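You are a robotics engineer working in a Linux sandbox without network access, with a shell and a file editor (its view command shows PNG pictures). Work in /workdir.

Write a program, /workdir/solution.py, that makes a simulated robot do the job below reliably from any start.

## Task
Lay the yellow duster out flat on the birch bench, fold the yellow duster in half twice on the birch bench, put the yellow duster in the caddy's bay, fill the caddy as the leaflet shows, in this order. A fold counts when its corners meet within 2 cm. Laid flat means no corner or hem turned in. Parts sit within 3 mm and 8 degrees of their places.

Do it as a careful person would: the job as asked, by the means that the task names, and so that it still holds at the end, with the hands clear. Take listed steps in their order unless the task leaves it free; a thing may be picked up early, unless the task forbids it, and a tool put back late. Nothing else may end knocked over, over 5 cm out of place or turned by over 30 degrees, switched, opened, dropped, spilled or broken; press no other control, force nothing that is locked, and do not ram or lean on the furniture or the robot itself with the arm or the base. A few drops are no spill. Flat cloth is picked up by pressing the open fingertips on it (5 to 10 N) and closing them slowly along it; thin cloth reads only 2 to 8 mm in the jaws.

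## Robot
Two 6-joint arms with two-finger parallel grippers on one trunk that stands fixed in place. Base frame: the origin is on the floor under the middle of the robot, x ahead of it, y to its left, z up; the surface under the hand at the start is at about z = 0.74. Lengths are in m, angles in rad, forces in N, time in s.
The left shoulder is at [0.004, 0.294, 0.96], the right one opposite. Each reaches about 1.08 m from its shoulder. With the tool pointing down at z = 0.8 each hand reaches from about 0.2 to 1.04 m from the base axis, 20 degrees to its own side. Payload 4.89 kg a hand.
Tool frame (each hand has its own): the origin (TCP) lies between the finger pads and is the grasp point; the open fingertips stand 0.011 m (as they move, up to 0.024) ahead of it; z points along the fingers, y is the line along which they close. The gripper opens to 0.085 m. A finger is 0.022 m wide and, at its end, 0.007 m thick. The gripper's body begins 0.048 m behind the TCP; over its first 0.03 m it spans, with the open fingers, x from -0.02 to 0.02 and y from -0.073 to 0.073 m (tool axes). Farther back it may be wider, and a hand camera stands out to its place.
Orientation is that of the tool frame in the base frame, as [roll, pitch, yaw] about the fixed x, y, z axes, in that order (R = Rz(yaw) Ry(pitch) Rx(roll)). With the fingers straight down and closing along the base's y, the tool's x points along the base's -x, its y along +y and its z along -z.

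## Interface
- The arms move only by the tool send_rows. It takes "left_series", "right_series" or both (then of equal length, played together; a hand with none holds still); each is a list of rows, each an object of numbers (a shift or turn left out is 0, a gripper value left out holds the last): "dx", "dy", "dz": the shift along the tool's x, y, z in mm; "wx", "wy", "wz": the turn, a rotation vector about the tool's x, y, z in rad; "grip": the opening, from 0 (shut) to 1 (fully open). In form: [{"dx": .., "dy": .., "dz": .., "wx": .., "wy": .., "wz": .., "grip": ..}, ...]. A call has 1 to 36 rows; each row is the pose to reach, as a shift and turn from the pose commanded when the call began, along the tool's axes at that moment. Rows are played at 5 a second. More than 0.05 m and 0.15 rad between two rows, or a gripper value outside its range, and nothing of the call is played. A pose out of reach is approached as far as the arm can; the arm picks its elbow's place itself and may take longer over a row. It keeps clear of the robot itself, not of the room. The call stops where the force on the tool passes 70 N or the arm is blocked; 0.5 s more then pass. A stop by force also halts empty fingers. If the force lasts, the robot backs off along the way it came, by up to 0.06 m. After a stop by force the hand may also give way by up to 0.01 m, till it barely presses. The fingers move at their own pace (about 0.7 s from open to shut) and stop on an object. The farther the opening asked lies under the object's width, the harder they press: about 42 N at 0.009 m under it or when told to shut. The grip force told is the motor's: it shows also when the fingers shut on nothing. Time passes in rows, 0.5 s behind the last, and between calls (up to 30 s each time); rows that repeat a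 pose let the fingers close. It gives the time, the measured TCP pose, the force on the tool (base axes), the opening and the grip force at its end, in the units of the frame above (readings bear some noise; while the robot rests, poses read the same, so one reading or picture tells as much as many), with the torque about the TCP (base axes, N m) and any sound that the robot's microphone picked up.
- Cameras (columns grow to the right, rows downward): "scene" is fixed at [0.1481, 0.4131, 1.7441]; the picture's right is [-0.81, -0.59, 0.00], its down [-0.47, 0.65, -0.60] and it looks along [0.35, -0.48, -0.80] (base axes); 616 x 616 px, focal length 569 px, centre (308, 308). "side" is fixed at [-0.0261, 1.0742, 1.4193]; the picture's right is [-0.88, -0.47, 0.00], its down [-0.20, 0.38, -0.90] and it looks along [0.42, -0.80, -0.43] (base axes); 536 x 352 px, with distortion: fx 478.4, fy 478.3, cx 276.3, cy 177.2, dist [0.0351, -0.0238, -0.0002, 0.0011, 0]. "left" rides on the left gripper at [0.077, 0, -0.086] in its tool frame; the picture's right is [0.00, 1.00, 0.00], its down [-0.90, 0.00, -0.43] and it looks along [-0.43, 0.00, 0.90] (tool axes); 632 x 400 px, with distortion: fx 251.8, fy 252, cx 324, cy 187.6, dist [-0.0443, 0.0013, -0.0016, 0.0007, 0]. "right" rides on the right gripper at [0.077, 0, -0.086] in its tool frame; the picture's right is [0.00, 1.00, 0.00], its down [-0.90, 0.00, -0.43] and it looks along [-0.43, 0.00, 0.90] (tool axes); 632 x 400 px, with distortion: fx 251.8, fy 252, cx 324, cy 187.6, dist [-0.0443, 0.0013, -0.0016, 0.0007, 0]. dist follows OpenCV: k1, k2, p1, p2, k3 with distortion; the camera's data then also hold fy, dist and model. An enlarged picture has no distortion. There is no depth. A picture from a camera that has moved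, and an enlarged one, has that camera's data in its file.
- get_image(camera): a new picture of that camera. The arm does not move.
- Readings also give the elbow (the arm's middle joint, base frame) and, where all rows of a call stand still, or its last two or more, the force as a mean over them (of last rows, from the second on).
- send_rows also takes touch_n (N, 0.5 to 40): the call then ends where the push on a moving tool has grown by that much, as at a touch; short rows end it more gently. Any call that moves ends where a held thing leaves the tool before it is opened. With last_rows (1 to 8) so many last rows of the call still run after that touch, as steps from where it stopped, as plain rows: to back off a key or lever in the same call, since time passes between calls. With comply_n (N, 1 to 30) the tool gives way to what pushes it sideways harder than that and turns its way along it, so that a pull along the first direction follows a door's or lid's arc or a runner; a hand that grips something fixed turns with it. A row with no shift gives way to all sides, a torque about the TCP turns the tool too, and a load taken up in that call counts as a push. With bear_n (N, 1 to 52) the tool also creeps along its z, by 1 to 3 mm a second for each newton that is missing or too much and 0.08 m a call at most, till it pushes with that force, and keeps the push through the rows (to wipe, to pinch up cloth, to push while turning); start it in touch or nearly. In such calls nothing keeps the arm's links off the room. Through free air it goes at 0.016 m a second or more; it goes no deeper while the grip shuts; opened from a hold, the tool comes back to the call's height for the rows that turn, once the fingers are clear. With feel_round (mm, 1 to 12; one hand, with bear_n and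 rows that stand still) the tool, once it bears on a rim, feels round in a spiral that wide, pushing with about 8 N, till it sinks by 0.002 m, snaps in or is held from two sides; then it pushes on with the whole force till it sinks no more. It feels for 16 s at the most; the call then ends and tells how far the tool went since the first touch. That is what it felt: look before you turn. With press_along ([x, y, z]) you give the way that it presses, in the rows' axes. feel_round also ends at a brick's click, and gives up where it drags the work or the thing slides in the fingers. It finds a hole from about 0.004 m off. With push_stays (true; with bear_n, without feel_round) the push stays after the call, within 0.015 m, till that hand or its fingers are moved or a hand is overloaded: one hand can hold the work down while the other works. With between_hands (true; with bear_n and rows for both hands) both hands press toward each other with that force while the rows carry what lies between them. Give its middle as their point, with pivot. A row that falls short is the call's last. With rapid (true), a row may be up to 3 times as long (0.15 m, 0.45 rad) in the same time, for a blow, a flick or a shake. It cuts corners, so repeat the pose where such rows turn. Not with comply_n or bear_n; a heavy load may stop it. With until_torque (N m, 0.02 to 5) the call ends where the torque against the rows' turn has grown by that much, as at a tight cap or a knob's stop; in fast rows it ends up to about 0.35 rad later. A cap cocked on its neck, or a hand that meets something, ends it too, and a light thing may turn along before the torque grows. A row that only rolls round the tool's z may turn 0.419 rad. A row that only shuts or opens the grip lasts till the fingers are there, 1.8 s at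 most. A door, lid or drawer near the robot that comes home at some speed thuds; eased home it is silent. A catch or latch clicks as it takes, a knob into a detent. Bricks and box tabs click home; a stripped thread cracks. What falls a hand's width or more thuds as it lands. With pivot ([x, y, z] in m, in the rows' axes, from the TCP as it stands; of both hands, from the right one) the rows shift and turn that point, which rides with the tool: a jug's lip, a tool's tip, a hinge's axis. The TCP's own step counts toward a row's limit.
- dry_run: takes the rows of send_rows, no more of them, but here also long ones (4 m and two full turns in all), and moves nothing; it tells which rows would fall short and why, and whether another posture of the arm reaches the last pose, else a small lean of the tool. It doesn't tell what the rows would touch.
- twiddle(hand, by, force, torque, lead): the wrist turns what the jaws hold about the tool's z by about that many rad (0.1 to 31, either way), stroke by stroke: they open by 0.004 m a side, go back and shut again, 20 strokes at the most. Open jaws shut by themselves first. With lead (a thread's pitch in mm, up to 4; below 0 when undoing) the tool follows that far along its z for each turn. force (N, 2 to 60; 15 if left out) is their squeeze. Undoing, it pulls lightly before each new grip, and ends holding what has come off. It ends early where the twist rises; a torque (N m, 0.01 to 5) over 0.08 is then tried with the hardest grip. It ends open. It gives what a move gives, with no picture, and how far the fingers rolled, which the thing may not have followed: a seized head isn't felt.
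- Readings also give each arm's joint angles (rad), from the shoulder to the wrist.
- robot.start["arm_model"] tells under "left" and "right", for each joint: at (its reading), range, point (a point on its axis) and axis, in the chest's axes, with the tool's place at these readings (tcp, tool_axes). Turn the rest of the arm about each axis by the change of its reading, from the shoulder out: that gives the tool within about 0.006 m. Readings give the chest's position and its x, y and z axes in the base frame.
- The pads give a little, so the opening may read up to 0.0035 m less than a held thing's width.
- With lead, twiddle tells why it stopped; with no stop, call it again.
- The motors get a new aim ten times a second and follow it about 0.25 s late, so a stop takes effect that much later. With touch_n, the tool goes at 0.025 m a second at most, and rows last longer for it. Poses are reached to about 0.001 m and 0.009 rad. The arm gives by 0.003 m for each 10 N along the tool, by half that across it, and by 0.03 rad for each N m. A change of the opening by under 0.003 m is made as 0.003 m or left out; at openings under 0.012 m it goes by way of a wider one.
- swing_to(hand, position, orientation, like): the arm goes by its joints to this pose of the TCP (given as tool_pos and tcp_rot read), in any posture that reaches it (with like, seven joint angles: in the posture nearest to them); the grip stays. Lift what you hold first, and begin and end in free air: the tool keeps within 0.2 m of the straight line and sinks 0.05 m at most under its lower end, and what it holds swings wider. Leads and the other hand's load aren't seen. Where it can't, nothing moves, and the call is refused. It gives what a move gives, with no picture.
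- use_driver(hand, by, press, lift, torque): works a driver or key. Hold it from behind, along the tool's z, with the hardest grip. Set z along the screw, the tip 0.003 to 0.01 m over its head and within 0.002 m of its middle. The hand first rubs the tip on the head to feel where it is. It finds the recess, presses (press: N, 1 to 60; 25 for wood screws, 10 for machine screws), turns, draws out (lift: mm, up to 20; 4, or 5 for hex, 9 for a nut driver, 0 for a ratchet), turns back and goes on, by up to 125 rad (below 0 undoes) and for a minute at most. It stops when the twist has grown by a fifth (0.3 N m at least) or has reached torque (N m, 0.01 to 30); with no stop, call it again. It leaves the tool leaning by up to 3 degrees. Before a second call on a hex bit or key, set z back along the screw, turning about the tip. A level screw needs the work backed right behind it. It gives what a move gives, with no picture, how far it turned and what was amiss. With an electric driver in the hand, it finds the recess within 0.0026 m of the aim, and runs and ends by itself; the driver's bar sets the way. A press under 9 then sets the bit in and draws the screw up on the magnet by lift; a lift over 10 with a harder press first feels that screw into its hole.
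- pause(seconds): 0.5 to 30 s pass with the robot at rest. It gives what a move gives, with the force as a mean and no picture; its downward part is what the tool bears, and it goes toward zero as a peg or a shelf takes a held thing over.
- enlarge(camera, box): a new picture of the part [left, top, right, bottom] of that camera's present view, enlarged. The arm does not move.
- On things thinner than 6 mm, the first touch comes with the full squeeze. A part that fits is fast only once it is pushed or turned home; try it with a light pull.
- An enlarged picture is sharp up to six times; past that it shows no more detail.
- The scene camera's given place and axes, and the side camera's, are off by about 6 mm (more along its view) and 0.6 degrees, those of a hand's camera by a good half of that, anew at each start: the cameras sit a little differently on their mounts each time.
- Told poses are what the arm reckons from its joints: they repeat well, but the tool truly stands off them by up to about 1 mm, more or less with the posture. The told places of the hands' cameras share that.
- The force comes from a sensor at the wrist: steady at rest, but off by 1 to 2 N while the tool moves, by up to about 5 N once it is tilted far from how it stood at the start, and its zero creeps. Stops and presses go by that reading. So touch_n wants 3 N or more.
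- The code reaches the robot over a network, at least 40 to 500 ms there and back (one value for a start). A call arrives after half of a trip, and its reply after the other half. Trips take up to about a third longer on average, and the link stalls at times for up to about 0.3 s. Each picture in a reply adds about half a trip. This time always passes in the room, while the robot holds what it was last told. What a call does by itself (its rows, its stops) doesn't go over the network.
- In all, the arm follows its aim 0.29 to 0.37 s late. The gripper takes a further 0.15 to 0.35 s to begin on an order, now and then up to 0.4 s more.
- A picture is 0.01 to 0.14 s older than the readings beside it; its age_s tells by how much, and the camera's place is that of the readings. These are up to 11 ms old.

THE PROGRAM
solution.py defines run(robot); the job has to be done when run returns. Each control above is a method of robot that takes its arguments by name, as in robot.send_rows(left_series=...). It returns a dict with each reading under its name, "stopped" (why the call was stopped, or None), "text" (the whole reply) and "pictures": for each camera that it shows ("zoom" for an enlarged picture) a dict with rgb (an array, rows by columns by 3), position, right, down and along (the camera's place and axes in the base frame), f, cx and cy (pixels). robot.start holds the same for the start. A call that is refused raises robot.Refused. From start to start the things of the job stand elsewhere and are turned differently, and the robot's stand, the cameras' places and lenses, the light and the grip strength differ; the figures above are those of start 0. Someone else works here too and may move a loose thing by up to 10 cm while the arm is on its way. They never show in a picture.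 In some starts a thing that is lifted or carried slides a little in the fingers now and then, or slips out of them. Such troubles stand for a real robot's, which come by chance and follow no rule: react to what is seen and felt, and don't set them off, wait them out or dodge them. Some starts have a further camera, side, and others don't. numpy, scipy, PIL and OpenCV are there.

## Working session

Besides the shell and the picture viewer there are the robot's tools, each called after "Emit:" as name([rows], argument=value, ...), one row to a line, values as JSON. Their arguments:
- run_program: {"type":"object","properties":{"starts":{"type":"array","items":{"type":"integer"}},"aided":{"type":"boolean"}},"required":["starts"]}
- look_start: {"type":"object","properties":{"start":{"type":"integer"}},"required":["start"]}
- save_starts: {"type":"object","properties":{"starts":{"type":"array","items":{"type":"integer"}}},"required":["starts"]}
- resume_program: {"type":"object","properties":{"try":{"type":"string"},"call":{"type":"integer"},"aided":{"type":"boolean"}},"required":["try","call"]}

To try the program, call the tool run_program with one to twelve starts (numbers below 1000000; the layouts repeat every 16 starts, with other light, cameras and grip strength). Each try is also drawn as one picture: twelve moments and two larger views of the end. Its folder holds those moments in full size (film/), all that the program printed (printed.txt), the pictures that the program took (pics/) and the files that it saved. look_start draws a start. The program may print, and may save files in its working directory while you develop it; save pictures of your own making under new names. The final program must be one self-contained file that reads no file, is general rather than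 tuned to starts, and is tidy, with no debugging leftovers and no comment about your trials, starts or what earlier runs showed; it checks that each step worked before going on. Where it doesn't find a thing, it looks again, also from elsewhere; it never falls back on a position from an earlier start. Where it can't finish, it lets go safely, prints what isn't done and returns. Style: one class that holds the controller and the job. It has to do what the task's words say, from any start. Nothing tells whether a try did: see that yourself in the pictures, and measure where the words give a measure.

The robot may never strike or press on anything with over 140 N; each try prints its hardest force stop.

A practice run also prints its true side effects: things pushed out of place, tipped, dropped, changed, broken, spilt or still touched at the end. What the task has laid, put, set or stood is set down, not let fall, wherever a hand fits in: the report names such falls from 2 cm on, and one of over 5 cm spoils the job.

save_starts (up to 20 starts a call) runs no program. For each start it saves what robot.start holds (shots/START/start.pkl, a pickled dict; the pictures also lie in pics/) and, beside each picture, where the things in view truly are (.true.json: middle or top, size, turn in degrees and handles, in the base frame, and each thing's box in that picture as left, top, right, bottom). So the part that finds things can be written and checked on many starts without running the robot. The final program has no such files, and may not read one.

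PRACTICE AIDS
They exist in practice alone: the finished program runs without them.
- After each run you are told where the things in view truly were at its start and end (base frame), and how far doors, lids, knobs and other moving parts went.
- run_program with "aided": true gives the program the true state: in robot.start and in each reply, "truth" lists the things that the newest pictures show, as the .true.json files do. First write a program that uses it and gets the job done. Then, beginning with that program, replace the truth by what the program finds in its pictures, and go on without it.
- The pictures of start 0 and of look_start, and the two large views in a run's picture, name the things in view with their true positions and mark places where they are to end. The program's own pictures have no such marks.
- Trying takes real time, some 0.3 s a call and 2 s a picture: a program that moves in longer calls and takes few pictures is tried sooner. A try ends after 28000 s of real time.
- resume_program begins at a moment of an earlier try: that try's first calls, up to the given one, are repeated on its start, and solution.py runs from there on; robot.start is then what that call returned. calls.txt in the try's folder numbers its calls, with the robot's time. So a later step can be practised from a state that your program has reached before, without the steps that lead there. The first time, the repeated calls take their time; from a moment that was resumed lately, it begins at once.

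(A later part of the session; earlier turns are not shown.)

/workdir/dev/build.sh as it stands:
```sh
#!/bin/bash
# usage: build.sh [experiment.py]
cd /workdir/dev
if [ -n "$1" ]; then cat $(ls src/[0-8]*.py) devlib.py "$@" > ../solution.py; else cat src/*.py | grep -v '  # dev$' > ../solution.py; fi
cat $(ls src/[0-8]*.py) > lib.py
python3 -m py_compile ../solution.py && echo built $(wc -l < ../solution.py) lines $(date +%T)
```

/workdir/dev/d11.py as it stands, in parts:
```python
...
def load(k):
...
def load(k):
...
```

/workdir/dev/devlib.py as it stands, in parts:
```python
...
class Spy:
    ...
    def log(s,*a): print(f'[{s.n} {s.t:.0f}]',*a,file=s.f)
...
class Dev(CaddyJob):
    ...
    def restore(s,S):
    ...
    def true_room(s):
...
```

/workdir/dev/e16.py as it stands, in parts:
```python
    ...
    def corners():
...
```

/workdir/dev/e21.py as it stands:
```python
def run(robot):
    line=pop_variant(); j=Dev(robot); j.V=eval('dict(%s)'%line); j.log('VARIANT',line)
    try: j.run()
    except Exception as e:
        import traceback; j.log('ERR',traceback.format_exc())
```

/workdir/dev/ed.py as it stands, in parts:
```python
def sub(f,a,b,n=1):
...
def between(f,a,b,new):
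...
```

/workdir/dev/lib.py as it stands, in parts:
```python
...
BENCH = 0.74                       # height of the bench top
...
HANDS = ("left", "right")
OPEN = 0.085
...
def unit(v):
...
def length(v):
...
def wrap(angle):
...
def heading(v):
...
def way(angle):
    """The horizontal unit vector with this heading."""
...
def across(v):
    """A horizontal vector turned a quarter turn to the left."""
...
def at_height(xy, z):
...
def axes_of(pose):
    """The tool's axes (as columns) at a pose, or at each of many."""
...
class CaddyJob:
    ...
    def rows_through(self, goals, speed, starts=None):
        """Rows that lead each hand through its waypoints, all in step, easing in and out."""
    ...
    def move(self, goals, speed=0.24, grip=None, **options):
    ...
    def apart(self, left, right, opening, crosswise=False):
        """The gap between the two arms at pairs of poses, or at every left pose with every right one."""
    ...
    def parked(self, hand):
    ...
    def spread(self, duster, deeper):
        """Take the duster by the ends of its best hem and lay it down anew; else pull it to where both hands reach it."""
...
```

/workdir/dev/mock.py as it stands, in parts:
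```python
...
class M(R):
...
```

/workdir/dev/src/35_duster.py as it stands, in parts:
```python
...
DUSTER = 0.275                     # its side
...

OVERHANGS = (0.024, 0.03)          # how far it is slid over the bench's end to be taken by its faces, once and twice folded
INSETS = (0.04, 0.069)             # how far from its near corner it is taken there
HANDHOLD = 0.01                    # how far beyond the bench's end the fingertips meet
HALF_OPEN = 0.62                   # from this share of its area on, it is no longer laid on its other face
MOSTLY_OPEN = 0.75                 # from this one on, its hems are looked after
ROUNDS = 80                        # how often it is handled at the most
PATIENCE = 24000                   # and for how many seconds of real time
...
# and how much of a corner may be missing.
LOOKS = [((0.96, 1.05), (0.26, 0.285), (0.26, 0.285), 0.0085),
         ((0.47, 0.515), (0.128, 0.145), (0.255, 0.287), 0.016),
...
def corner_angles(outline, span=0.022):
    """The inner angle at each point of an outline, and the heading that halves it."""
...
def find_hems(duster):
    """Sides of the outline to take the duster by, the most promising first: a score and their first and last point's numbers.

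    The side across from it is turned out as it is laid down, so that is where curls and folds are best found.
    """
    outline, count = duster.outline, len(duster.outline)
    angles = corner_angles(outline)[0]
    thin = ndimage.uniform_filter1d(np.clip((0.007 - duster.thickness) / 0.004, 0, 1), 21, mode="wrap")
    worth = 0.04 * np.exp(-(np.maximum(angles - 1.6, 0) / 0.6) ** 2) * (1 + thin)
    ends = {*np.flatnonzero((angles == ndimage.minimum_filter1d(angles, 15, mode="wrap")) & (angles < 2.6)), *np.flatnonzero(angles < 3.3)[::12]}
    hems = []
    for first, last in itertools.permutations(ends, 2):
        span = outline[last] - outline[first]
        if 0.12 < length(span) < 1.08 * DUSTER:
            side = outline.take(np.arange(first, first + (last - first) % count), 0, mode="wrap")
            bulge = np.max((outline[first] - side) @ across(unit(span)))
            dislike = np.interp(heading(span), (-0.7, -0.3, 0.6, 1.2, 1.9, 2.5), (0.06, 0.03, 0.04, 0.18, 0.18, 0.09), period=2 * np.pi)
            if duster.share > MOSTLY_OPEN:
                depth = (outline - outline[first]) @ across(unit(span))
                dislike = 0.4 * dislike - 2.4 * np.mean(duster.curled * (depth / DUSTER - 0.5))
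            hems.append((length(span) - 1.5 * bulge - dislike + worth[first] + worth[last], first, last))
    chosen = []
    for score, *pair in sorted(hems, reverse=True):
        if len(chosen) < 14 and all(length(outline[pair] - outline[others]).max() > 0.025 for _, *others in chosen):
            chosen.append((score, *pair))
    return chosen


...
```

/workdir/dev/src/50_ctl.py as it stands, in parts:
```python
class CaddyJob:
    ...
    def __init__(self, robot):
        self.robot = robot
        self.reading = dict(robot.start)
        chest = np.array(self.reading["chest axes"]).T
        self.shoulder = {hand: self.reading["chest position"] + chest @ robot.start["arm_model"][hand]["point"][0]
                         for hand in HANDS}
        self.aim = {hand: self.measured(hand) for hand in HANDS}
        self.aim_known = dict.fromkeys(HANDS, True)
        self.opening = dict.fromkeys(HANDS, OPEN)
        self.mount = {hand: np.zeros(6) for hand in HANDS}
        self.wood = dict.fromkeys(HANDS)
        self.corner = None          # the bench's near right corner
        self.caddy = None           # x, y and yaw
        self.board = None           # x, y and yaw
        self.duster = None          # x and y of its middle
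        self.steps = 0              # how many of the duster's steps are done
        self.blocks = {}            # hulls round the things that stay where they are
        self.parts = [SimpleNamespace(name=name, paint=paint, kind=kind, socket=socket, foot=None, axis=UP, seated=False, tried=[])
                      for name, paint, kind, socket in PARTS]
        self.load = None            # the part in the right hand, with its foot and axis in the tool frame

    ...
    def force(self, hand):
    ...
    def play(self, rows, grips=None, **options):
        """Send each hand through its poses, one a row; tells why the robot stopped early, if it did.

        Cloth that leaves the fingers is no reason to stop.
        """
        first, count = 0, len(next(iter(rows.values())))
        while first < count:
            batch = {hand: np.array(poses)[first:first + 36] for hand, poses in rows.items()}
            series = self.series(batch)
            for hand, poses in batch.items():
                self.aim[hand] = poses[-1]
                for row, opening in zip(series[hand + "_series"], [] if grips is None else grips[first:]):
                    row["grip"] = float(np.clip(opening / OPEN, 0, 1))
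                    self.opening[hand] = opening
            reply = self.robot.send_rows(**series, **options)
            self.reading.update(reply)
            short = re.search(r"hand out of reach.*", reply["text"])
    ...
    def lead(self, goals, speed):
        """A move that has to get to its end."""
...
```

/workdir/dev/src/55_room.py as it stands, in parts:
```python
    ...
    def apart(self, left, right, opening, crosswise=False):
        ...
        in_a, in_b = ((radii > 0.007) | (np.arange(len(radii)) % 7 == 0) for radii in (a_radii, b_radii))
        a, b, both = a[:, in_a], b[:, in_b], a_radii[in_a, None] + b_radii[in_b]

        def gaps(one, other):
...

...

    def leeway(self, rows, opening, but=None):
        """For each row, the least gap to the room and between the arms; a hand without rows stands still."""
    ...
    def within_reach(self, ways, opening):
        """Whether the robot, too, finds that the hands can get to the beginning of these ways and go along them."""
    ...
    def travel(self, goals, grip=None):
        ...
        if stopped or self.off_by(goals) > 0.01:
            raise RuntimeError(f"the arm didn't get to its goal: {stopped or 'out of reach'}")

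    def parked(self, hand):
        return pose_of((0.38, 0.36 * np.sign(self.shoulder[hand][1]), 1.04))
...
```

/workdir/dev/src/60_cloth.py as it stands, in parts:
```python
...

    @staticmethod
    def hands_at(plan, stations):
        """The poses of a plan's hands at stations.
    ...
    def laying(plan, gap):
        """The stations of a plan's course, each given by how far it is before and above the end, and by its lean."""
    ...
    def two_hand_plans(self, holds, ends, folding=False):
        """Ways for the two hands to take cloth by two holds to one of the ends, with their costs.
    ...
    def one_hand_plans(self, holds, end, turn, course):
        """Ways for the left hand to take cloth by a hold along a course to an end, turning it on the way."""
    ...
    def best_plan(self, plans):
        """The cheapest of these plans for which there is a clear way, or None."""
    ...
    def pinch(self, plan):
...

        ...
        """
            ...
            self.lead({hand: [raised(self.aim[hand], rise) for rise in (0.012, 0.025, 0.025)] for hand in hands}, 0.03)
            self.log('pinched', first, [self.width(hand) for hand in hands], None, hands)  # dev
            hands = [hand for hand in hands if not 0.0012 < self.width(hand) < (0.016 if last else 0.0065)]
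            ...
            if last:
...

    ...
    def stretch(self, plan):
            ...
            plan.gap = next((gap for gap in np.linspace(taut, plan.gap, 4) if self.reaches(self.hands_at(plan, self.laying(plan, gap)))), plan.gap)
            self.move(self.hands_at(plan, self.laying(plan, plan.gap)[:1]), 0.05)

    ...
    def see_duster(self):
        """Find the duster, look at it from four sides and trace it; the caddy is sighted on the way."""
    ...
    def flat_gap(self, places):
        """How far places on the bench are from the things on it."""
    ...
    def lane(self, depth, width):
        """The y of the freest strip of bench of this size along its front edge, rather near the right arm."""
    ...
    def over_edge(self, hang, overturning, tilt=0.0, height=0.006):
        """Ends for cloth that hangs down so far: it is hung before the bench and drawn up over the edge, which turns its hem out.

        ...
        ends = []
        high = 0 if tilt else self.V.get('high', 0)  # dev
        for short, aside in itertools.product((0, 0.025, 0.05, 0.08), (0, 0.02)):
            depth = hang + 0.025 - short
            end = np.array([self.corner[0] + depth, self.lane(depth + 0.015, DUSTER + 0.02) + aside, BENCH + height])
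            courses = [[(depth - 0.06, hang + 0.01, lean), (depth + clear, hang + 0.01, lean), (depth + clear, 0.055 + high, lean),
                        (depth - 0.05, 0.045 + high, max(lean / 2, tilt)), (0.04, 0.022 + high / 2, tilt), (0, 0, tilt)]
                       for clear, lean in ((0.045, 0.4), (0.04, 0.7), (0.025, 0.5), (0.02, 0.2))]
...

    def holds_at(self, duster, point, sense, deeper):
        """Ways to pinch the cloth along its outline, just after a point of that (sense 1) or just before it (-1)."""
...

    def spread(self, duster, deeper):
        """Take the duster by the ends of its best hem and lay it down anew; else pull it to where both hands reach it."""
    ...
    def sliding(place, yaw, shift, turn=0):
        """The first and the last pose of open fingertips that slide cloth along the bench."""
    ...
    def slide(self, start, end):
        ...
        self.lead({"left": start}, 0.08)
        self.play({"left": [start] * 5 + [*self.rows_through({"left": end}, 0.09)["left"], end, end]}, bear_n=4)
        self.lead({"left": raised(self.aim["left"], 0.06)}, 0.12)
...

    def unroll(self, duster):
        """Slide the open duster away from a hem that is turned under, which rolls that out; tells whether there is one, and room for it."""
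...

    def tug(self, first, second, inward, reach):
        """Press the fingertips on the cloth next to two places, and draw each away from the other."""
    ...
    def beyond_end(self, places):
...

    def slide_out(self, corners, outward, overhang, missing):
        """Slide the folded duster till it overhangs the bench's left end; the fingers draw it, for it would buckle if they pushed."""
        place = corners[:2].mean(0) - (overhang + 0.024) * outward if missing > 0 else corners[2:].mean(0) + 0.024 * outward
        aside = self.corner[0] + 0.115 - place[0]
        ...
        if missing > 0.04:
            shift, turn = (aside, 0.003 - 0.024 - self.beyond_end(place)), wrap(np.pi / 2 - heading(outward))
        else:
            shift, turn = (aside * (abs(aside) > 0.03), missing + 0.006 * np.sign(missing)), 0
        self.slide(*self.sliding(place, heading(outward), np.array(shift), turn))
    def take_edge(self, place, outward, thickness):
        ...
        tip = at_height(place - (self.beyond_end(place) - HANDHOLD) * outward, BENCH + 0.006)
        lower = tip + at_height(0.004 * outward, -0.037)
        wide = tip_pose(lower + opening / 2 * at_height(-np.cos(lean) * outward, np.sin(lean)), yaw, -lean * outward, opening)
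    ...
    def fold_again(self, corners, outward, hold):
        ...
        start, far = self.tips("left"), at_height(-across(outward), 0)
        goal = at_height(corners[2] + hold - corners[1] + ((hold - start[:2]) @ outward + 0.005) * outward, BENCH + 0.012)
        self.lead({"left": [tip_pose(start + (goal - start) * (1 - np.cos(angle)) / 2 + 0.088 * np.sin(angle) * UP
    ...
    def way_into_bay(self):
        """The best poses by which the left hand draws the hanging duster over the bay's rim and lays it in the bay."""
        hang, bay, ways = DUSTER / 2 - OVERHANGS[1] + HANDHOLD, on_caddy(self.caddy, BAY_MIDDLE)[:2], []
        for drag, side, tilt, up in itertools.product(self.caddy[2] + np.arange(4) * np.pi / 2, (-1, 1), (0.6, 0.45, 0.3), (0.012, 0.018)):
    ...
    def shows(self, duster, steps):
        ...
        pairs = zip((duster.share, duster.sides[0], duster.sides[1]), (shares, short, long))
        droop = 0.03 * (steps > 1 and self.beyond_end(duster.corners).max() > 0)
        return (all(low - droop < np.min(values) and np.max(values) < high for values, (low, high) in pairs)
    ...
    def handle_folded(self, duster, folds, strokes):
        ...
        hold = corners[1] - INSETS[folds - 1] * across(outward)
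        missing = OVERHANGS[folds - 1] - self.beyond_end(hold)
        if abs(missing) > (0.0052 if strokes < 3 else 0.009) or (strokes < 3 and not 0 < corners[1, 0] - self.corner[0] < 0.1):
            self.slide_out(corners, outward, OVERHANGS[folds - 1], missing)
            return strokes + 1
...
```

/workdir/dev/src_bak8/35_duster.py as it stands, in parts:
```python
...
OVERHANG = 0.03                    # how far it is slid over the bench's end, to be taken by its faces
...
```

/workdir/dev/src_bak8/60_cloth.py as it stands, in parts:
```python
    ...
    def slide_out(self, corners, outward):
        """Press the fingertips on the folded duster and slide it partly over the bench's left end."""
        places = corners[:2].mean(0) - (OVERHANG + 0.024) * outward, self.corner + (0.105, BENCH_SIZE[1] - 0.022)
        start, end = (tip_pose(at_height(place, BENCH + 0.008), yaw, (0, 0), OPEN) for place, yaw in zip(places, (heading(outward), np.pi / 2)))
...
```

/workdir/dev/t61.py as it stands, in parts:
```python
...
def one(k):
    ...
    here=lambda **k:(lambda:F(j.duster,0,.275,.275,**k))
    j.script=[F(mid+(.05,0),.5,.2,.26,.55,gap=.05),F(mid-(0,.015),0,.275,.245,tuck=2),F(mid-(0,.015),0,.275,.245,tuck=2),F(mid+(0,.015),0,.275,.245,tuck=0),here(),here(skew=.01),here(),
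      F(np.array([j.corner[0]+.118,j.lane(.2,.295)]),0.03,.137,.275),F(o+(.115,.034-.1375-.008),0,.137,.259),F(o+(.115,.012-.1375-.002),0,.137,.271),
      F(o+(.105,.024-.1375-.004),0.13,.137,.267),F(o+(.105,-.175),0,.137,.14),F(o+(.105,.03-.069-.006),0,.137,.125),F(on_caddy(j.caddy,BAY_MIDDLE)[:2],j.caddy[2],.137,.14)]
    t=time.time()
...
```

```bash
cd /workdir/runs; grep -h "every row" */log.txt */printed.txt 2>/dev/null | cut -c1-260 | sed 's/^\[[0-9 ]*\]//' | sort | uniq -c | sort -rn | head -4; grep -h "changed by as much" */log.txt */printed.txt 2>/dev/null | cut -c1-260 | head -2; ls 054_start148/film; cd /workdir/dev; cat > t71.py <<'E'
from mock import *
import pickle,glob
d='/workdir/runs/054_start148'
_,steps,t,D=pickle.load(open(d+'/shape_it26.pkl','rb'))
V=[pickle.load(open(f,'rb')) for f in sorted(glob.glob(d+'/view*.pkl'))]; v=[v for v in V if v['tag']=='it26'][-1]
j=Dev(M(148%16)); j.log=lambda *a:print(*a) if a[0] in('plan',) else 0; j.true_room(); j.restore(v['state']); j.V=dict(turn=.4); j.note=lambda **k:0
j.move({h:j.parked(h) for h in HANDS})
def carry(plan):
    np.set_printoptions(precision=3,suppress=True,linewidth=150)
    print(plan.cost,plan.splays,plan.first,plan.line,plan.gap)
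    for h in HANDS: print(h); print(plan.ways[h][:-3])
    rows=j.rows_through(plan.ways,.14,{h:p[0] for h,p in plan.ways.items()})
    print((j.apart(rows['left'],rows['right'],.012)*1000).round()[:30])
j.carry=carry; j.spread(D,0)
E
timeout 200 python3 -u t71.py 2>&1 | tail -30
```

```text
      2     ! dry_run ['every row is in reach']
      1  ['stopped', 'text', 'every row is in reach', 'pictures'] every row is in reach
[21 62]    ! send_rows ["stopped in row 11 (right hand): the force on the tool changed by as much as was asked; the commanded pose now lies on the row's line, as far along as the tool got"]
[40 115]    ! send_rows ["stopped in row 7 (left hand): the force on the tool changed by as much as was asked; the commanded pose now lies on the row's line, as far along as the tool got"]
00_0s.png
01_40s.png
02_94s.png
03_155s.png
04_222s.png
05_352s.png
06_504s.png
07_779s.png
08_913s.png
09_1071s.png
10_1327s.png
11_1503s.png
3.968279561103478 {'left': 0, 'right': 0.25} -2.9938874800621784 -4.71238898038469 0.09175778052284098
left
[[ 0.468  0.503  0.8    1.246 -0.191 -0.569]
 [ 0.454  0.484  0.978  0.902 -0.169 -0.455]
 [ 0.445  0.456  0.996  0.559 -0.179 -0.341]
 [ 0.441  0.426  1.013  0.215 -0.221 -0.227]
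 [ 0.441  0.391  1.03  -0.129 -0.294 -0.114]
 [ 0.443  0.352  1.046 -0.473 -0.4    0.   ]
 [ 0.338  0.352  1.046 -0.473 -0.4    0.   ]
 [ 0.338  0.352  0.823 -0.473 -0.4    0.   ]]
right
[[ 0.552  0.502  0.799  1.143  0.311  0.682]
 [ 0.536  0.443  0.977  0.799  0.184  0.556]
 [ 0.519  0.39   0.995  0.456  0.037  0.461]
 [ 0.497  0.34   1.012  0.112 -0.115  0.389]
 [ 0.471  0.295  1.029 -0.232 -0.261  0.325]
 [ 0.443  0.254  1.045 -0.575 -0.4    0.25 ]
 [ 0.338  0.254  1.045 -0.575 -0.4    0.25 ]
 [ 0.338  0.254  0.823 -0.575 -0.4    0.25 ]]
[ 5.  7.  9. 12. 14. 14. 13. 11.  8.  8.  9.  9. 12. 15. 18. 19. 21. 24. 24. 23. 24. 24. 24. 24. 24. 24. 24. 24. 24. 24.]
```

```bash
cd /workdir/dev; cat vn.py; H=.17 timeout 100 python3 -u vq.py 5 148:3,7 152:5 157:14,16 161:11,15 150:6 160:20,7; cat > t72.py <<'E'
import pickle,glob,re,numpy as np
from types import SimpleNamespace
for d in sorted(glob.glob('/workdir/runs/054_*')):
    it=None; out=[]
    for l in open(d+'/log.txt'):
        m=re.search(r'SHAPE it(\d+)',l)
        if m: it=int(m[1])
        m=re.search(r'plan \[(.*)\] D',l)
        if m:
            sh=np.array([float(x) for x in m[1].split()]); A,B=(pickle.load(open(d+'/shape_it%d.pkl'%k,'rb'))[3] for k in (it,it+1)); u=sh/np.hypot(*sh)
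            out.append('#%d %.0f/%.0f %.2f>%.2f'%(it,((B.outline@u).max()-(A.outline@u).max())*1000,np.hypot(*sh)*1000,A.share,B.share))
    print(d[-3:],' | '.join(out))
E
timeout 100 python3 -u t72.py
```

```text
from vc import *
import re
# vn.py COLS lo hi run...  states with share in a range, from the slanted view
ims=[];lab=[]; lo,hi=map(float,sys.argv[2:4])
for d in sorted(sum([glob.glob('/workdir/runs/%s*'%r) for r in sys.argv[4:]],[])):
    S={}
    for f in glob.glob(d+'/shape_it*.pkl'):
        tag,steps,t,D=pickle.load(open(f,'rb'))
        if lo<D.share<hi and steps==0 and t: S[tag]=(t,D)
    if not S: continue
    V=views(d.split('/')[-1])
    for tag in sorted(S,key=lambda t:int(t[2:])):
        t,D=S[tag]; W=[mounted(v,v.mount) for v in V if v.tag==tag][-4:]
        c=D.corners.mean(0); half=.16; g=plan_grid(c-half,c+half,0.0013); v=W[0]
        im=bgr(sample(v.rgb,project(v,at_height(g,0.742)))).astype(np.float32)[::-1,::-1]
        im=np.uint8(np.clip(im+2*(im-cv2.GaussianBlur(im,(0,0),6)),0,255))
        P=lambda p:tuple(np.round((c+half-np.array(p[:2]))/.0013-1).astype(int)[::-1].tolist())
        for p,e in zip(D.outline[::2],D.thickness[::2]): cv2.circle(im,P(c+(p-c)*1.04),1,(0,255,0) if e<0.0025 else (255,255,0) if e<0.0045 else (255,0,0) if e<0.0085 else (0,0,255),-1)
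        for k,p in enumerate(t['own_corners']): cv2.circle(im,P(p),4,(255,255,255) if p[2]<0.7428 else (255,0,255),1)
        ims.append(im); lab.append('%s %s %.2f g%.0f'%(d[-3:],tag[2:],D.share,D.gap*1000))
show(ims,int(sys.argv[1]),lab,maxw=1980)
148 #5 105/110 0.95>0.97 | #18 92/90 0.87>0.90 | #20 0/110 0.82>0.82 | #25 100/110 0.81>0.83
150 #4 101/110 0.87>0.95
151 #2 104/110 0.83>0.94 | #5 99/110 0.81>0.93 | #10 98/110 0.94>0.96 | #20 82/90 0.77>0.78
152 #19 56/60 0.81>0.82
154 
155 #3 105/110 0.95>0.97
156 #3 72/90 0.84>0.87 | #5 102/110 0.87>0.96 | #24 0/60 0.78>0.78 | #26 0/110 0.92>0.84 | #28 -0/110 0.94>0.95 | #32 99/110 0.91>0.95
157 #17 -0/75 0.79>0.79
159 #1 102/110 0.88>0.87 | #5 -1/60 0.87>0.87
160 #8 67/75 0.77>0.84 | #16 53/60 0.80>0.78 | #21 54/60 0.86>0.93
161 #1 106/110 0.85>0.86 | #6 85/90 0.79>0.80
162 #3 84/90 0.79>0.82 | #5 69/75 0.96>0.99
```

View /workdir/v/a.png

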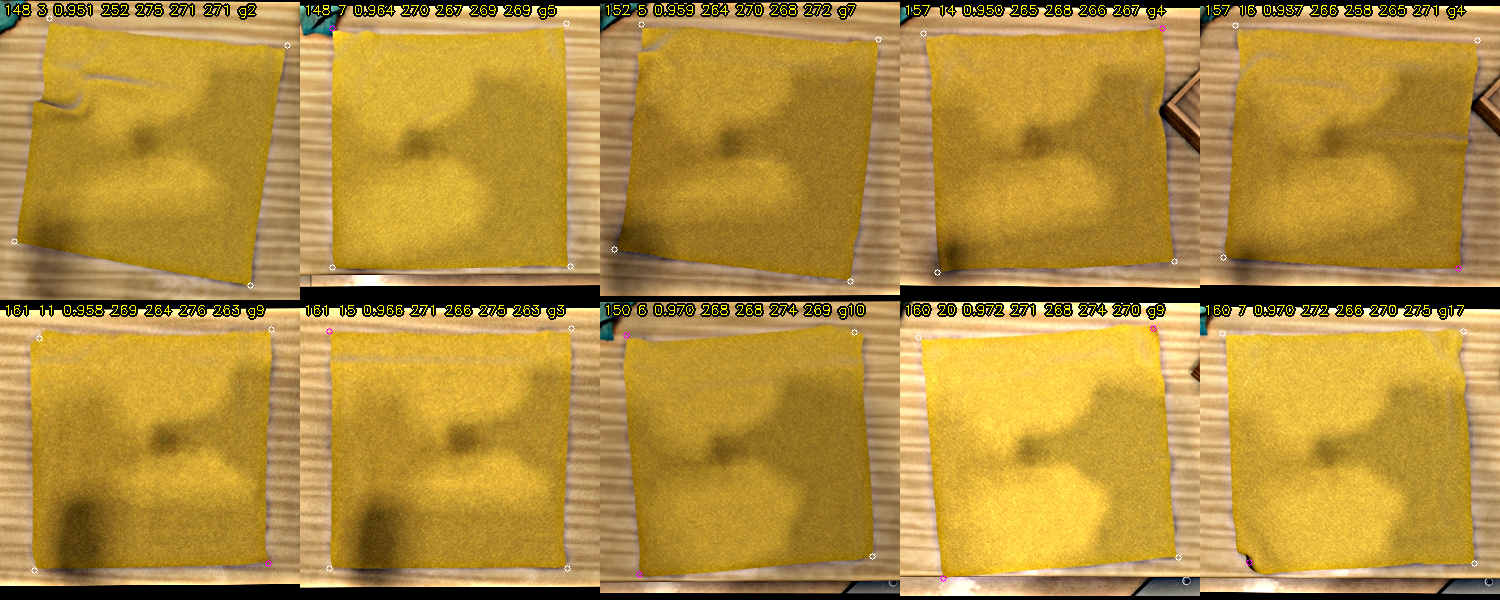

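```bash
cd /workdir/dev; cat > t73.py <<'E'
import glob,re,numpy as np
R=[]
for d in sorted(glob.glob('/workdir/runs/054_*')):
    V=None; cur=None
    for l in open(d+'/log.txt'):
        if 'VARIANT' in l: V=l.split('VARIANT')[1].strip().split(',peek')[0]
        m=re.search(r'\[\d+ (\d+)\] SHAPE it(\d+) stage \d area ([\d.]+)',l)
        if m:
            if cur and 'g' in cur: cur['b']=float(m[3]); R.append(cur)
            cur=dict(run=d[-3:],it=m[2],a=float(m[3]),V=V,t=int(m[1]),n=0)
        if ' hem ' in l: cur['n']+=1
        m=re.search(r'plan cost (\S+) .* ([EX])$',l)
        if m: cur['c']=float(m[1]); cur['k']=m[2]
        if 'stretch' in l: cur['g']=[float(x) for x in l.split()[-3:]]
for lo,hi in((.9,1),(.75,.9),(.5,.75),(0,.5)):
    S=sorted([r for r in R if lo<=r['a']<hi],key=lambda r:r['g'][0]); print(lo,hi,len(S))
    print('  '.join('%.0f%s%d:%.0f'%(r['g'][0]*1000,r['k'],r['n'],r['b']*100) for r in S))
for V in sorted({r['V'] for r in R}):
    S=[r['b'] for r in R if r['V']==V and r['a']>.62 and r['g'][0]>.12]; print(V,len(S),np.round(np.mean(S),3),np.round(np.mean(np.array(S)>.925),2),np.round(np.mean(np.array(S)>.95),2))
E
timeout 100 python3 -u t73.py; grep -n "bear_n\|self.travel" src/70_fill.py | cut -c1-200
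```

```text
0.9 1 19
82E4:52  122E8:80  137E1:77  139E1:81  139E1:79  139E1:71  144E1:87  163E5:94  167E1:93  169E1:95  169E1:92  169E2:97  174E2:87  175E4:94  177E2:95  177E1:87  178E1:98  179E1:95  182E1:96
0.75 0.9 27
82E11:64  84E7:65  85E2:82  92E5:41  98E2:62  101E3:75  111E11:81  120E2:84  123E2:83  130E5:79  135E1:85  135E1:91  137E4:82  138E1:94  154E1:88  157E2:97  159E1:94  161E1:96  162E2:94  164E9:92  166E1:96  166E1:81  168E1:93  168E1:81  169E1:94  171E1:95  171E1:92
0.5 0.75 27
85X2:71  85E2:72  119E2:78  119E1:79  128X1:53  130E1:95  138E1:62  148E1:82  149E1:51  150E1:96  153E1:97  155E1:56  155E1:80  156X1:82  162X1:78  163E1:92  168E1:96  169E1:96  169E1:87  170E1:87  170X1:82  170X1:82  172E1:90  173E2:82  176E1:98  186E1:52  189E12:94
0 0.5 41
70E1:25  73E2:52  80E1:56  80X1:22  80X1:42  82X1:37  82X1:37  85E1:62  90X1:26  91X1:52  94E1:69  97X1:34  97E1:73  99X1:27  100E1:86  103X1:48  103E1:29  105E4:33  105E1:88  105E1:52  106X1:80  109E1:29  120E1:90  120X1:41  127X1:24  130X1:61  131E1:90  132E1:61  138X1:18  139E2:39  141X1:28  143E1:54  143X1:61  148E1:63  156E1:64  159E1:47  159E1:40  164X1:21  183X1:67  207X1:25  221X1:23
turn=.4 17 0.914 0.59 0.29
turn=.4,high=.05 15 0.858 0.33 0.27
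turn=0 10 0.883 0.7 0.4
turn=0,high=.05 7 0.912 0.29 0.0
159:        self.travel({"right": raised(pose, rise, load.back)}, opening)
178:        self.travel({"right": raised(pose, rise, back)})
217:            self.travel({"right": raised(goal, depth + rise)})
232:                self.set_grip(["right"], [0] * 14, bear_n=11, press_along=(-UP @ axes_of(goal)).tolist(), **options)
```

```bash
cd /workdir/dev; cp -r src src_bak9; grep -h "out of reach" ../runs/054_start159/log.txt | cut -c1-200 | head -8; grep -B3 -m1 "out of reach" ../runs/054_start159/log.txt | cut -c1-200
cat > e1.py <<'E'
from ed import *
D,C,K,R='src/35_duster.py','src/60_cloth.py','src/50_ctl.py','src/55_room.py'
sub(K,"""        self.mount = {hand""","""        self.zero = dict.fromkeys(HANDS, 0.0)       # the push that each wrist's sensor reads in free air
        self.mount = {hand""")
sub(K,"""        first, count = 0, len(next(iter(rows.values())))
""","""        first, count = 0, len(next(iter(rows.values())))
        if "bear_n" in options:
            options["bear_n"] = float(max(options["bear_n"] + np.mean([self.zero[hand] for hand in rows]), 1))
""")
sub(R,"""'out of reach'}")
""","""'out of reach'}")
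        self.zero.update({hand: np.clip(-self.force(hand) @ axes_of(goal)[:, 2], -6, 6) for hand, goal in goals.items()})
""")
sub(R,"a_radii[in_a, None] + b_radii[in_b]","a_radii[in_a, None] + b_radii[in_b] + 0.004")
sub(D,"OVERHANGS = (0.024, 0.03)          # how far it is slid over the bench's end to be taken by its faces, once and twice folded\nINSETS = (0.04, 0.069)             # how far from its near corner it is taken there",
      "OVERHANG = 0.024                   # how far it is slid over the bench's end to be taken by its faces\nINSETS = (0.04, 0.069)             # how far from its near corner it is taken there, once and twice folded")
sub(D,"ROUNDS = 80  ","WIDE = 0.152                       # from this gap between the hands on, it comes to lie without pleats\nROUNDS = 120 ")
between(D,"LOOKS = [","\n\n\nDEBUG","""LOOKS = [((0.95, 1.05), (0.26, 0.285), (0.26, 0.285), 0.0095),
         ((0.47, 0.515), (0.128, 0.145), (0.255, 0.287), 0.016),
         ((0.235, 0.272), (0.125, 0.144), (0.128, 0.146), 0.02),
         ((0.225, 0.28), (0.118, 0.148), (0.125, 0.15), 0.024)]""")
s=open(C).read()
s=s.replace("""        high = 0 if tilt else self.V.get('high', 0)  # dev\n""","").replace("0.055 + high,","0.055,").replace("0.045 + high,","0.045,").replace("0.022 + high / 2,","0.022,")
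open(C,'w').write(s)
sub(C,"self.move(self.hands_at(plan, self.laying(plan, plan.gap)[:1]), 0.05)","self.lead(self.hands_at(plan, self.laying(plan, plan.gap)[:1]), 0.05)")
between(C,"    def spread(self","    @staticmethod\n    def sliding",'''    def hem_plan(self, duster, deeper, least_gap):
        """A plan for the two hands to lay the duster down by the ends of the best hem that they can take this far apart, or None."""
        for first, last in find_hems(duster):
            hang = np.hypot(DUSTER - 0.012, 0.7 * max(DUSTER - length(duster.outline[last] - duster.outline[first]), 0))
            holds = self.holds_at(duster, first, 1, deeper), self.holds_at(duster, last, -1, deeper)
            plans = self.two_hand_plans(holds, self.over_edge(hang, 6 if duster.share < HALF_OPEN else np.inf))
            plan = self.best_plan(plan for plan in plans if plan.gap > least_gap)
            self.log('hem', least_gap, duster.outline[[first, last]].round(3).tolist(), plan and plan.cost)  # dev
            if plan:
                plan.notes = dict(hem=[(duster.outline[first],), (duster.outline[last],)])  # dev
                return plan
        return None

    def corner_plan(self, duster, deeper):
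        """A plan for the left hand to pull the duster by a corner to where both hands reach it."""
        angles, inward = corner_angles(duster.outline)
        end = np.array([self.corner[0] + 0.27, self.lane(0.27, 0.2), BENCH + 0.006])
        course = [(0.18, 0.3, 0), (0.04, 0.022, 0), (0, 0, 0)]
        for point in np.argsort(angles + 30 * duster.thickness)[::4]:
            holds = self.holds_at(duster, point, 1, deeper) + self.holds_at(duster, point, -1, deeper)
            if plan := self.best_plan(self.one_hand_plans(holds, end, wrap(np.pi - inward[point]), course)):
                return plan
        raise RuntimeError("the duster lies where no hand can take it")

    def spread(self, duster, deeper):
        """Lay the duster down anew, if it is mostly open by a whole hem; for that, it may be fetched to where the hands have room."""
        plan = None
        if duster.share > MOSTLY_OPEN:
            plan = self.hem_plan(duster, deeper, WIDE)
            home = (self.corner[0] + 0.16, self.lane(0.3, DUSTER + 0.02)) - duster.corners.mean(0)
            if not plan and length(home) > 0.04 and self.drag(duster, home, length(home) * np.array([1, 0.7])):
                duster = self.see_duster()
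                plan = self.hem_plan(duster, deeper, WIDE)
        return self.carry(plan or self.hem_plan(duster, deeper, 0) or self.corner_plan(duster, deeper))

''')
sub(D,"for score, *pair in sorted(hems","for _, *pair in sorted(hems")
sub(D,"for _, *others in chosen","for others in chosen")
sub(D,"chosen.append((score, *pair))","chosen.append(pair)")
sub(D,"the most promising first: a score and their first and last point's numbers.","the most promising first, each by its first and last point's numbers.")
sub(C,"[start] * 5 + [*self.rows_through({\"left\": end}, 0.09)[\"left\"], end, end]}, bear_n=4)","[start] * 6 + [*self.rows_through({\"left\": end}, 0.09)[\"left\"], end, end]}, bear_n=5.5)\n        self.log('slid', self.zero['left'], self.force('left'))  # dev")
between(C,"    def unroll(self","    def tug(",'''    def drag(self, duster, toward, runs):
        """Slide the open duster by its leading hem about this way, as far as there is room for; tells whether there is any."""
        following = np.roll(duster.corners, -1, 0)
        outwards = across(unit(duster.corners - following))
        side = np.argmax(outwards @ toward)
        place = (duster.corners[side] + following[side]) / 2 - 0.018 * outwards[side]
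        for run, turn in sorted(itertools.product(runs, np.arange(-3, 4) * 0.15), key=lambda pair: -pair[0] * np.cos(1.5 * pair[1])):
            shift = run * way(heading(toward) + turn)
            outline, poses = duster.outline + shift, self.sliding(place, heading(outwards[side]), shift)
            room = np.min([self.flat_gap(outline), outline[:, 0] - self.corner[0], -0.04 - self.beyond_end(outline)])
            if room > -0.003 and self.leeway({"left": poses}, OPEN).min() > 0.006 and self.within_reach({"left": poses}, OPEN):
                self.log('plan', shift, 'D' if len(runs) > 2 else 'H')  # dev
                self.slide(*poses)
                return True
        self.log('plan', toward, 'd0' if len(runs) > 2 else 'h0')  # dev
        return False

    def unroll(self, duster):
        """Slide the open duster away from a hem that is turned under, which rolls that out; tells whether that is done."""
        pull = np.mean(duster.curled[:, None] * way(corner_angles(duster.outline)[1]), 0)
        return duster.share > MOSTLY_OPEN and length(pull) > 0.065 and self.drag(duster, pull, (0.11, 0.09, 0.075, 0.06))

''')
sub(C,"def slide_out(self, corners, outward, overhang, missing):","def slide_out(self, corners, outward, missing):")
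sub(C,"(overhang + 0.024) * outward","(OVERHANG + 0.024) * outward")
sub(C,"0.003 - 0.024 - self.beyond_end(place)","-0.022 - self.beyond_end(place)")
sub(C,"missing + 0.006 * np.sign(missing)","missing + 0.004 * np.sign(missing)")
sub(C,"at_height(0.004 * outward, -0.037)","at_height(-0.002 * outward, -0.035)")
sub(C,"@ outward + 0.005) * outward","@ outward + 0.01) * outward")
sub(C,"OVERHANGS[1] + HANDHOLD","OVERHANG + HANDHOLD")
sub(C,"missing = OVERHANGS[folds - 1] -","missing = OVERHANG -")
sub(C,"(0.0052 if strokes < 3 else 0.009)","(0.007 if strokes < 3 else 0.01)")
sub(C,"outward, OVERHANGS[folds - 1], missing)","outward, missing)")
sub(C,"droop = 0.03 *","droop = 0.04 *")
sub(C,"self.log('pinched', first,","self.log('zero', list(self.zero.values()))  # dev\n            self.log('pinched', first,")
E
cat ed.py; python3 e1.py && ./build.sh e21.py && grep -n "OVERHANGS\|find_hems" src/*.py
```

```text
[174 392]    ! send_rows ['right hand out of reach, approached as far as the arm can: row 12 (row 12: joint 3 at its end (1 is at the shoulder); short by 0.001 m and 0.0 rad)']
[178 402]    ! send_rows ['right hand out of reach, approached as far as the arm can: row 1 (row 1: joint 3 at its end (1 is at the shoulder); short by 0.0 m and 0.0 rad)']
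[181 408]    ! send_rows ['right hand out of reach, approached as far as the arm can: row 9 (row 9: joint 3 at its end (1 is at the shoulder); short by 0.0 m and 0.0 rad)']
[187 427]    ! send_rows ['right hand out of reach, approached as far as the arm can: row 10 (row 10: joint 3 at its end (1 is at the shoulder); short by 0.001 m and 0.0 rad)']
[281 654]    ! send_rows ['right hand out of reach, approached as far as the arm can: row 5 (row 5: joint 3 at its end (1 is at the shoulder); short by 0.011 m and 0.0 rad)']
[281 654] TROUBLE the arms were stopped: hand out of reach, approached as far as the arm can: row 5 (row 5: joint 3 at its end (1 is at the shoulder); short by 0.011 m and 0.0 rad)
[282 655]    ! send_rows ['right hand out of reach, approached as far as the arm can: row 3 (row 3: joint 3 at its end (1 is at the shoulder); short by 0.018 m and 0.0 rad)']
[170 378] SHAPE it6 stage 0 area 0.873 sides [247 242 266 264] gap 9 skew -1 h90 4 TRUE open 0.88 half 262 quarter 367 top 23 cz 3 bay 0
[171 378] hem 0.438 [[0.655, 0.481], [0.39, 0.522]] 2.577570878900745
[171 378] plan cost 2.577570878900745 splay {'left': 0, 'right': 0} first 3.0984727178941145 [0.612 0.356 0.746] course 0 E
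[174 392]    ! send_rows ['right hand out of reach, approached as far as the arm can: row 12 (row 12: joint 3 at its end (1 is at the shoulder); short by 0.001 m and 0.0 rad)']
def sub(f,a,b,n=1):
    p='/workdir/dev/'+(f if f.startswith(('dev','e')) else 'src/'+f); s=open(p).read(); assert a in s,(f,a); assert n==0 or s.count(a)==n,(f,a,s.count(a)); open(p,'w').write(s.replace(a,b))
def between(f,a,b,new):
    p='/workdir/dev/'+(f if f.startswith(('dev','e')) else 'src/'+f); s=open(p).read(); i=s.index(a); j=s.index(b,i+1) if b else len(s); open(p,'w').write(s[:i]+new+s[j:])Traceback (most recent call last):
  File "/workdir/dev/e1.py", line 3, in <module>
    sub(K,"""        self.mount = {hand""","""        self.zero = dict.fromkeys(HANDS, 0.0)       # the push that each wrist's sensor reads in free air
    ~~~^^^^^^^^^^^^^^^^^^^^^^^^^^^^^^^^^^^^^^^^^^^^^^^^^^^^^^^^^^^^^^^^^^^^^^^^^^^^^^^^^^^^^^^^^^^^^^^^^^^^^^^^^^^^^^^^^^^^^^^^^^^^^^^^^^^^^^^^^^^^^^^^
            self.mount = {hand""")
            ^^^^^^^^^^^^^^^^^^^^^^
  File "/workdir/dev/ed.py", line 2, in sub
    p='/workdir/dev/'+(f if f.startswith(('dev','e')) else 'src/'+f); s=open(p).read(); assert a in s,(f,a); assert n==0 or s.count(a)==n,(f,a,s.count(a)); open(p,'w').write(s.replace(a,b))
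                                                                        ~~~~^^^
FileNotFoundError: [Errno 2] No such file or directory: '/workdir/dev/src/src/50_ctl.py'
```

```bash
cd /workdir/dev; sed -i "s#'src/\([0-9]\)#'\1#g" e1.py; echo "sub('10_geom.py','0.806 - reach','0.801 - reach')" >> e1.py; python3 e1.py && ./build.sh e21.py && grep -n "OVERHANGS\|find_hems" src/*.py; sed -i 's/F(o+(.115,.034-.1375-.008),0,.137,.259),F(o+(.115,.012-.1375-.002),0,.137,.271),/F(o+(.115,.034-.1375-.008),0,.137,.259),F(o+(.115,.012-.1375-.002),0,.137,.271),/; s/F(o+(.105,.03-.069-.006),0,.137,.125)/F(o+(.105,.026-.069-.003),0,.137,.131)/; s/here(),here(skew=.01),here(),/F(mid+(.0,.12),0,.275,.255,gap=.03),F(mid+(.0,.0),0,.275,.255,gap=.03),here(),here(skew=.01),here(),/' t61.py; timeout 500 python3 -u t61.py 0 1 2 3 4 5 6 7 8 9 10 11 12 13 14 15 2>&1 | cut -c1-330
```

```text
0 4 lane 0.98 0 X 0 d0[ -10. -246.] E0.29,c0.5 0 d0[ -10. -246.] E0.29,c0.5 0 D[-24.  87.] 0 E0.29,c0.6 0 E0.29,c0.5 1 t1 t1 1 t1 1 F 2 s167.0 2 s-10.0 2 s12.0 2 G 3 s137.0 3 B 4 t432 cpu 7
1 4 lane 0.87 0 X 0 D[ -2. -60.] 0 E0.29,c0.4 0 D[  4. 110.] 0 E0.29,c0.4 0 E0.29,c0.4 1 t1 t1 1 t1 1 F 2 s332.0 2 s-10.0 2 s12.0 2 G 3 s137.0 3 B 4 t428 cpu 6
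2 4 lane 0.92 0 X 0 D[ -2. -60.] 0 E0.29,c0.4 0 D[-13. 109.] 0 E0.29,c0.6 0 E0.29,c0.4 1 t1 t1 1 t1 1 F 2 s287.0 2 s-10.0 2 s12.0 2 G 3 s137.0 3 B 4 t419 cpu 5
3 4 lane 0.87 0 X 0 D[-25. -71.] 0 E0.29,c0.4 0 D[  4. 110.] 0 E0.29,c0.4 0 E0.29,c0.4 1 t1 t1 1 t1 1 F 2 s332.0 2 s-10.0 2 s12.0 2 G 3 s137.0 3 B 4 t425 cpu 5
4 4 lane 0.94 0 X 0 d0[ -10. -246.] E0.29,c0.4 0 d0[ -10. -246.] E0.29,c0.4 0 D[-24.  87.] 0 E0.29,c0.5 0 E0.29,c0.4 1 t1 t1 1 t1 1 F 2 s237.0 2 s-10.0 2 s12.0 2 G 3 s137.0 3 B 4 t441 cpu 6
5 4 lane 0.91 0 X 0 D[ -2. -60.] 0 E0.29,c0.4 0 D[-13. 109.] 0 E0.29,c0.4 0 E0.29,c0.4 1 t1 t1 1 t1 1 F 2 s282.0 2 s-10.0 2 s12.0 2 G 3 s137.0 3 B 4 t429 cpu 6
6 4 lane 0.93 0 X 0 D[-20. -57.] 0 E0.29,c0.4 0 D[-10.  89.] 0 E0.29,c0.6 0 E0.29,c0.4 1 t1 t1 1 t1 1 F 2 s257.0 2 s-10.0 2 s12.0 2 G 3 s137.0 3 B 4 t410 cpu 5
7 4 lane 0.89 0 X 0 D[ -2. -60.] 0 E0.29,c0.4 0 D[  4. 110.] 0 E0.29,c0.4 0 E0.29,c0.4 1 t1 t1 1 t1 1 F 2 s307.0 2 s-10.0 2 s12.0 2 G 3 s137.0 3 B 4 t436 cpu 7
8 4 lane 0.96 0 X 0 d0[ -10. -246.] E0.29,c0.4 0 d0[ -10. -246.] E0.29,c0.4 0 D[-24.  87.] 0 E0.29,c0.5 0 E0.29,c0.4 1 t1 t1 1 t1 1 F 2 s212.0 2 s-10.0 2 s12.0 2 G 3 s137.0 3 B 4 t441 cpu 9
9 4 lane 0.88 0 X 0 D[ -2. -60.] 0 E0.29,c0.4 0 D[  4. 110.] 0 E0.29,c0.4 0 E0.29,c0.4 1 t1 t1 1 t1 1 F 2 s327.0 2 s-10.0 2 s12.0 2 G 3 s137.0 3 B 4 t437 cpu 6
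10 4 lane 0.96 0 X 0 d0[ -10. -246.] E0.29,c0.4 0 d0[ -10. -246.] E0.29,c0.4 0 D[-24.  87.] 0 E0.29,c0.6 0 E0.29,c0.4 1 t1 t1 1 t1 1 F 2 s207.0 2 s-10.0 2 s12.0 2 G 3 s137.0 3 B 4 t448 cpu 7
11 4 lane 0.91 0 X 0 D[ -2. -60.] 0 E0.29,c0.4 0 D[-13. 109.] 0 E0.29,c0.5 0 E0.29,c0.4 1 t1 t1 1 t1 1 F 2 s292.0 2 s-10.0 2 s12.0 2 G 3 s137.0 3 B 4 t427 cpu 7
12 4 lane 0.93 0 X 0 d0[ -10. -246.] E0.29,c0.4 0 d0[ -10. -246.] E0.29,c0.4 0 D[-10.  89.] 0 E0.29,c0.5 0 E0.29,c0.4 1 t1 t1 1 t1 1 F 2 s252.0 2 s-10.0 2 s12.0 2 G 3 s137.0 3 B 4 t441 cpu 7
13 4 lane 1.00 0 X 0 d0[ -10. -246.] E0.24,c1.2 0 d0[ -10. -246.] E0.24,c1.2 0 D[-24.  87.] 0 E0.24,c1.2 0 E0.24,c1.2 1 t1 t1 1 t1 1 F 2 s132.0 2 s-10.0 2 s12.0 2 G 3 s137.0 3 B 4 t449 cpu 20
14 4 lane 0.88 0 X 0 D[ -2. -60.] 0 E0.29,c0.4 0 D[  4. 110.] 0 E0.29,c0.5 0 E0.29,c0.4 1 t1 t1 1 t1 1 F 2 s317.0 2 s-10.0 2 s12.0 2 G 3 s137.0 3 B 4 t432 cpu 6
15 4 lane 0.94 0 X 0 d0[ -10. -246.] E0.29,c0.4 0 d0[ -10. -246.] E0.29,c0.4 0 D[-24.  87.] 0 E0.29,c0.4 0 E0.29,c0.4 1 t1 t1 1 t1 1 F 2 s232.0 2 s-10.0 2 s12.0 2 G 3 s137.0 3 B 4 t445 cpu 8Traceback (most recent call last):
  File "/workdir/dev/e1.py", line 22, in <module>
    s=open(C).read()
      ~~~~^^^
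FileNotFoundError: [Errno 2] No such file or directory: '60_cloth.py'
```

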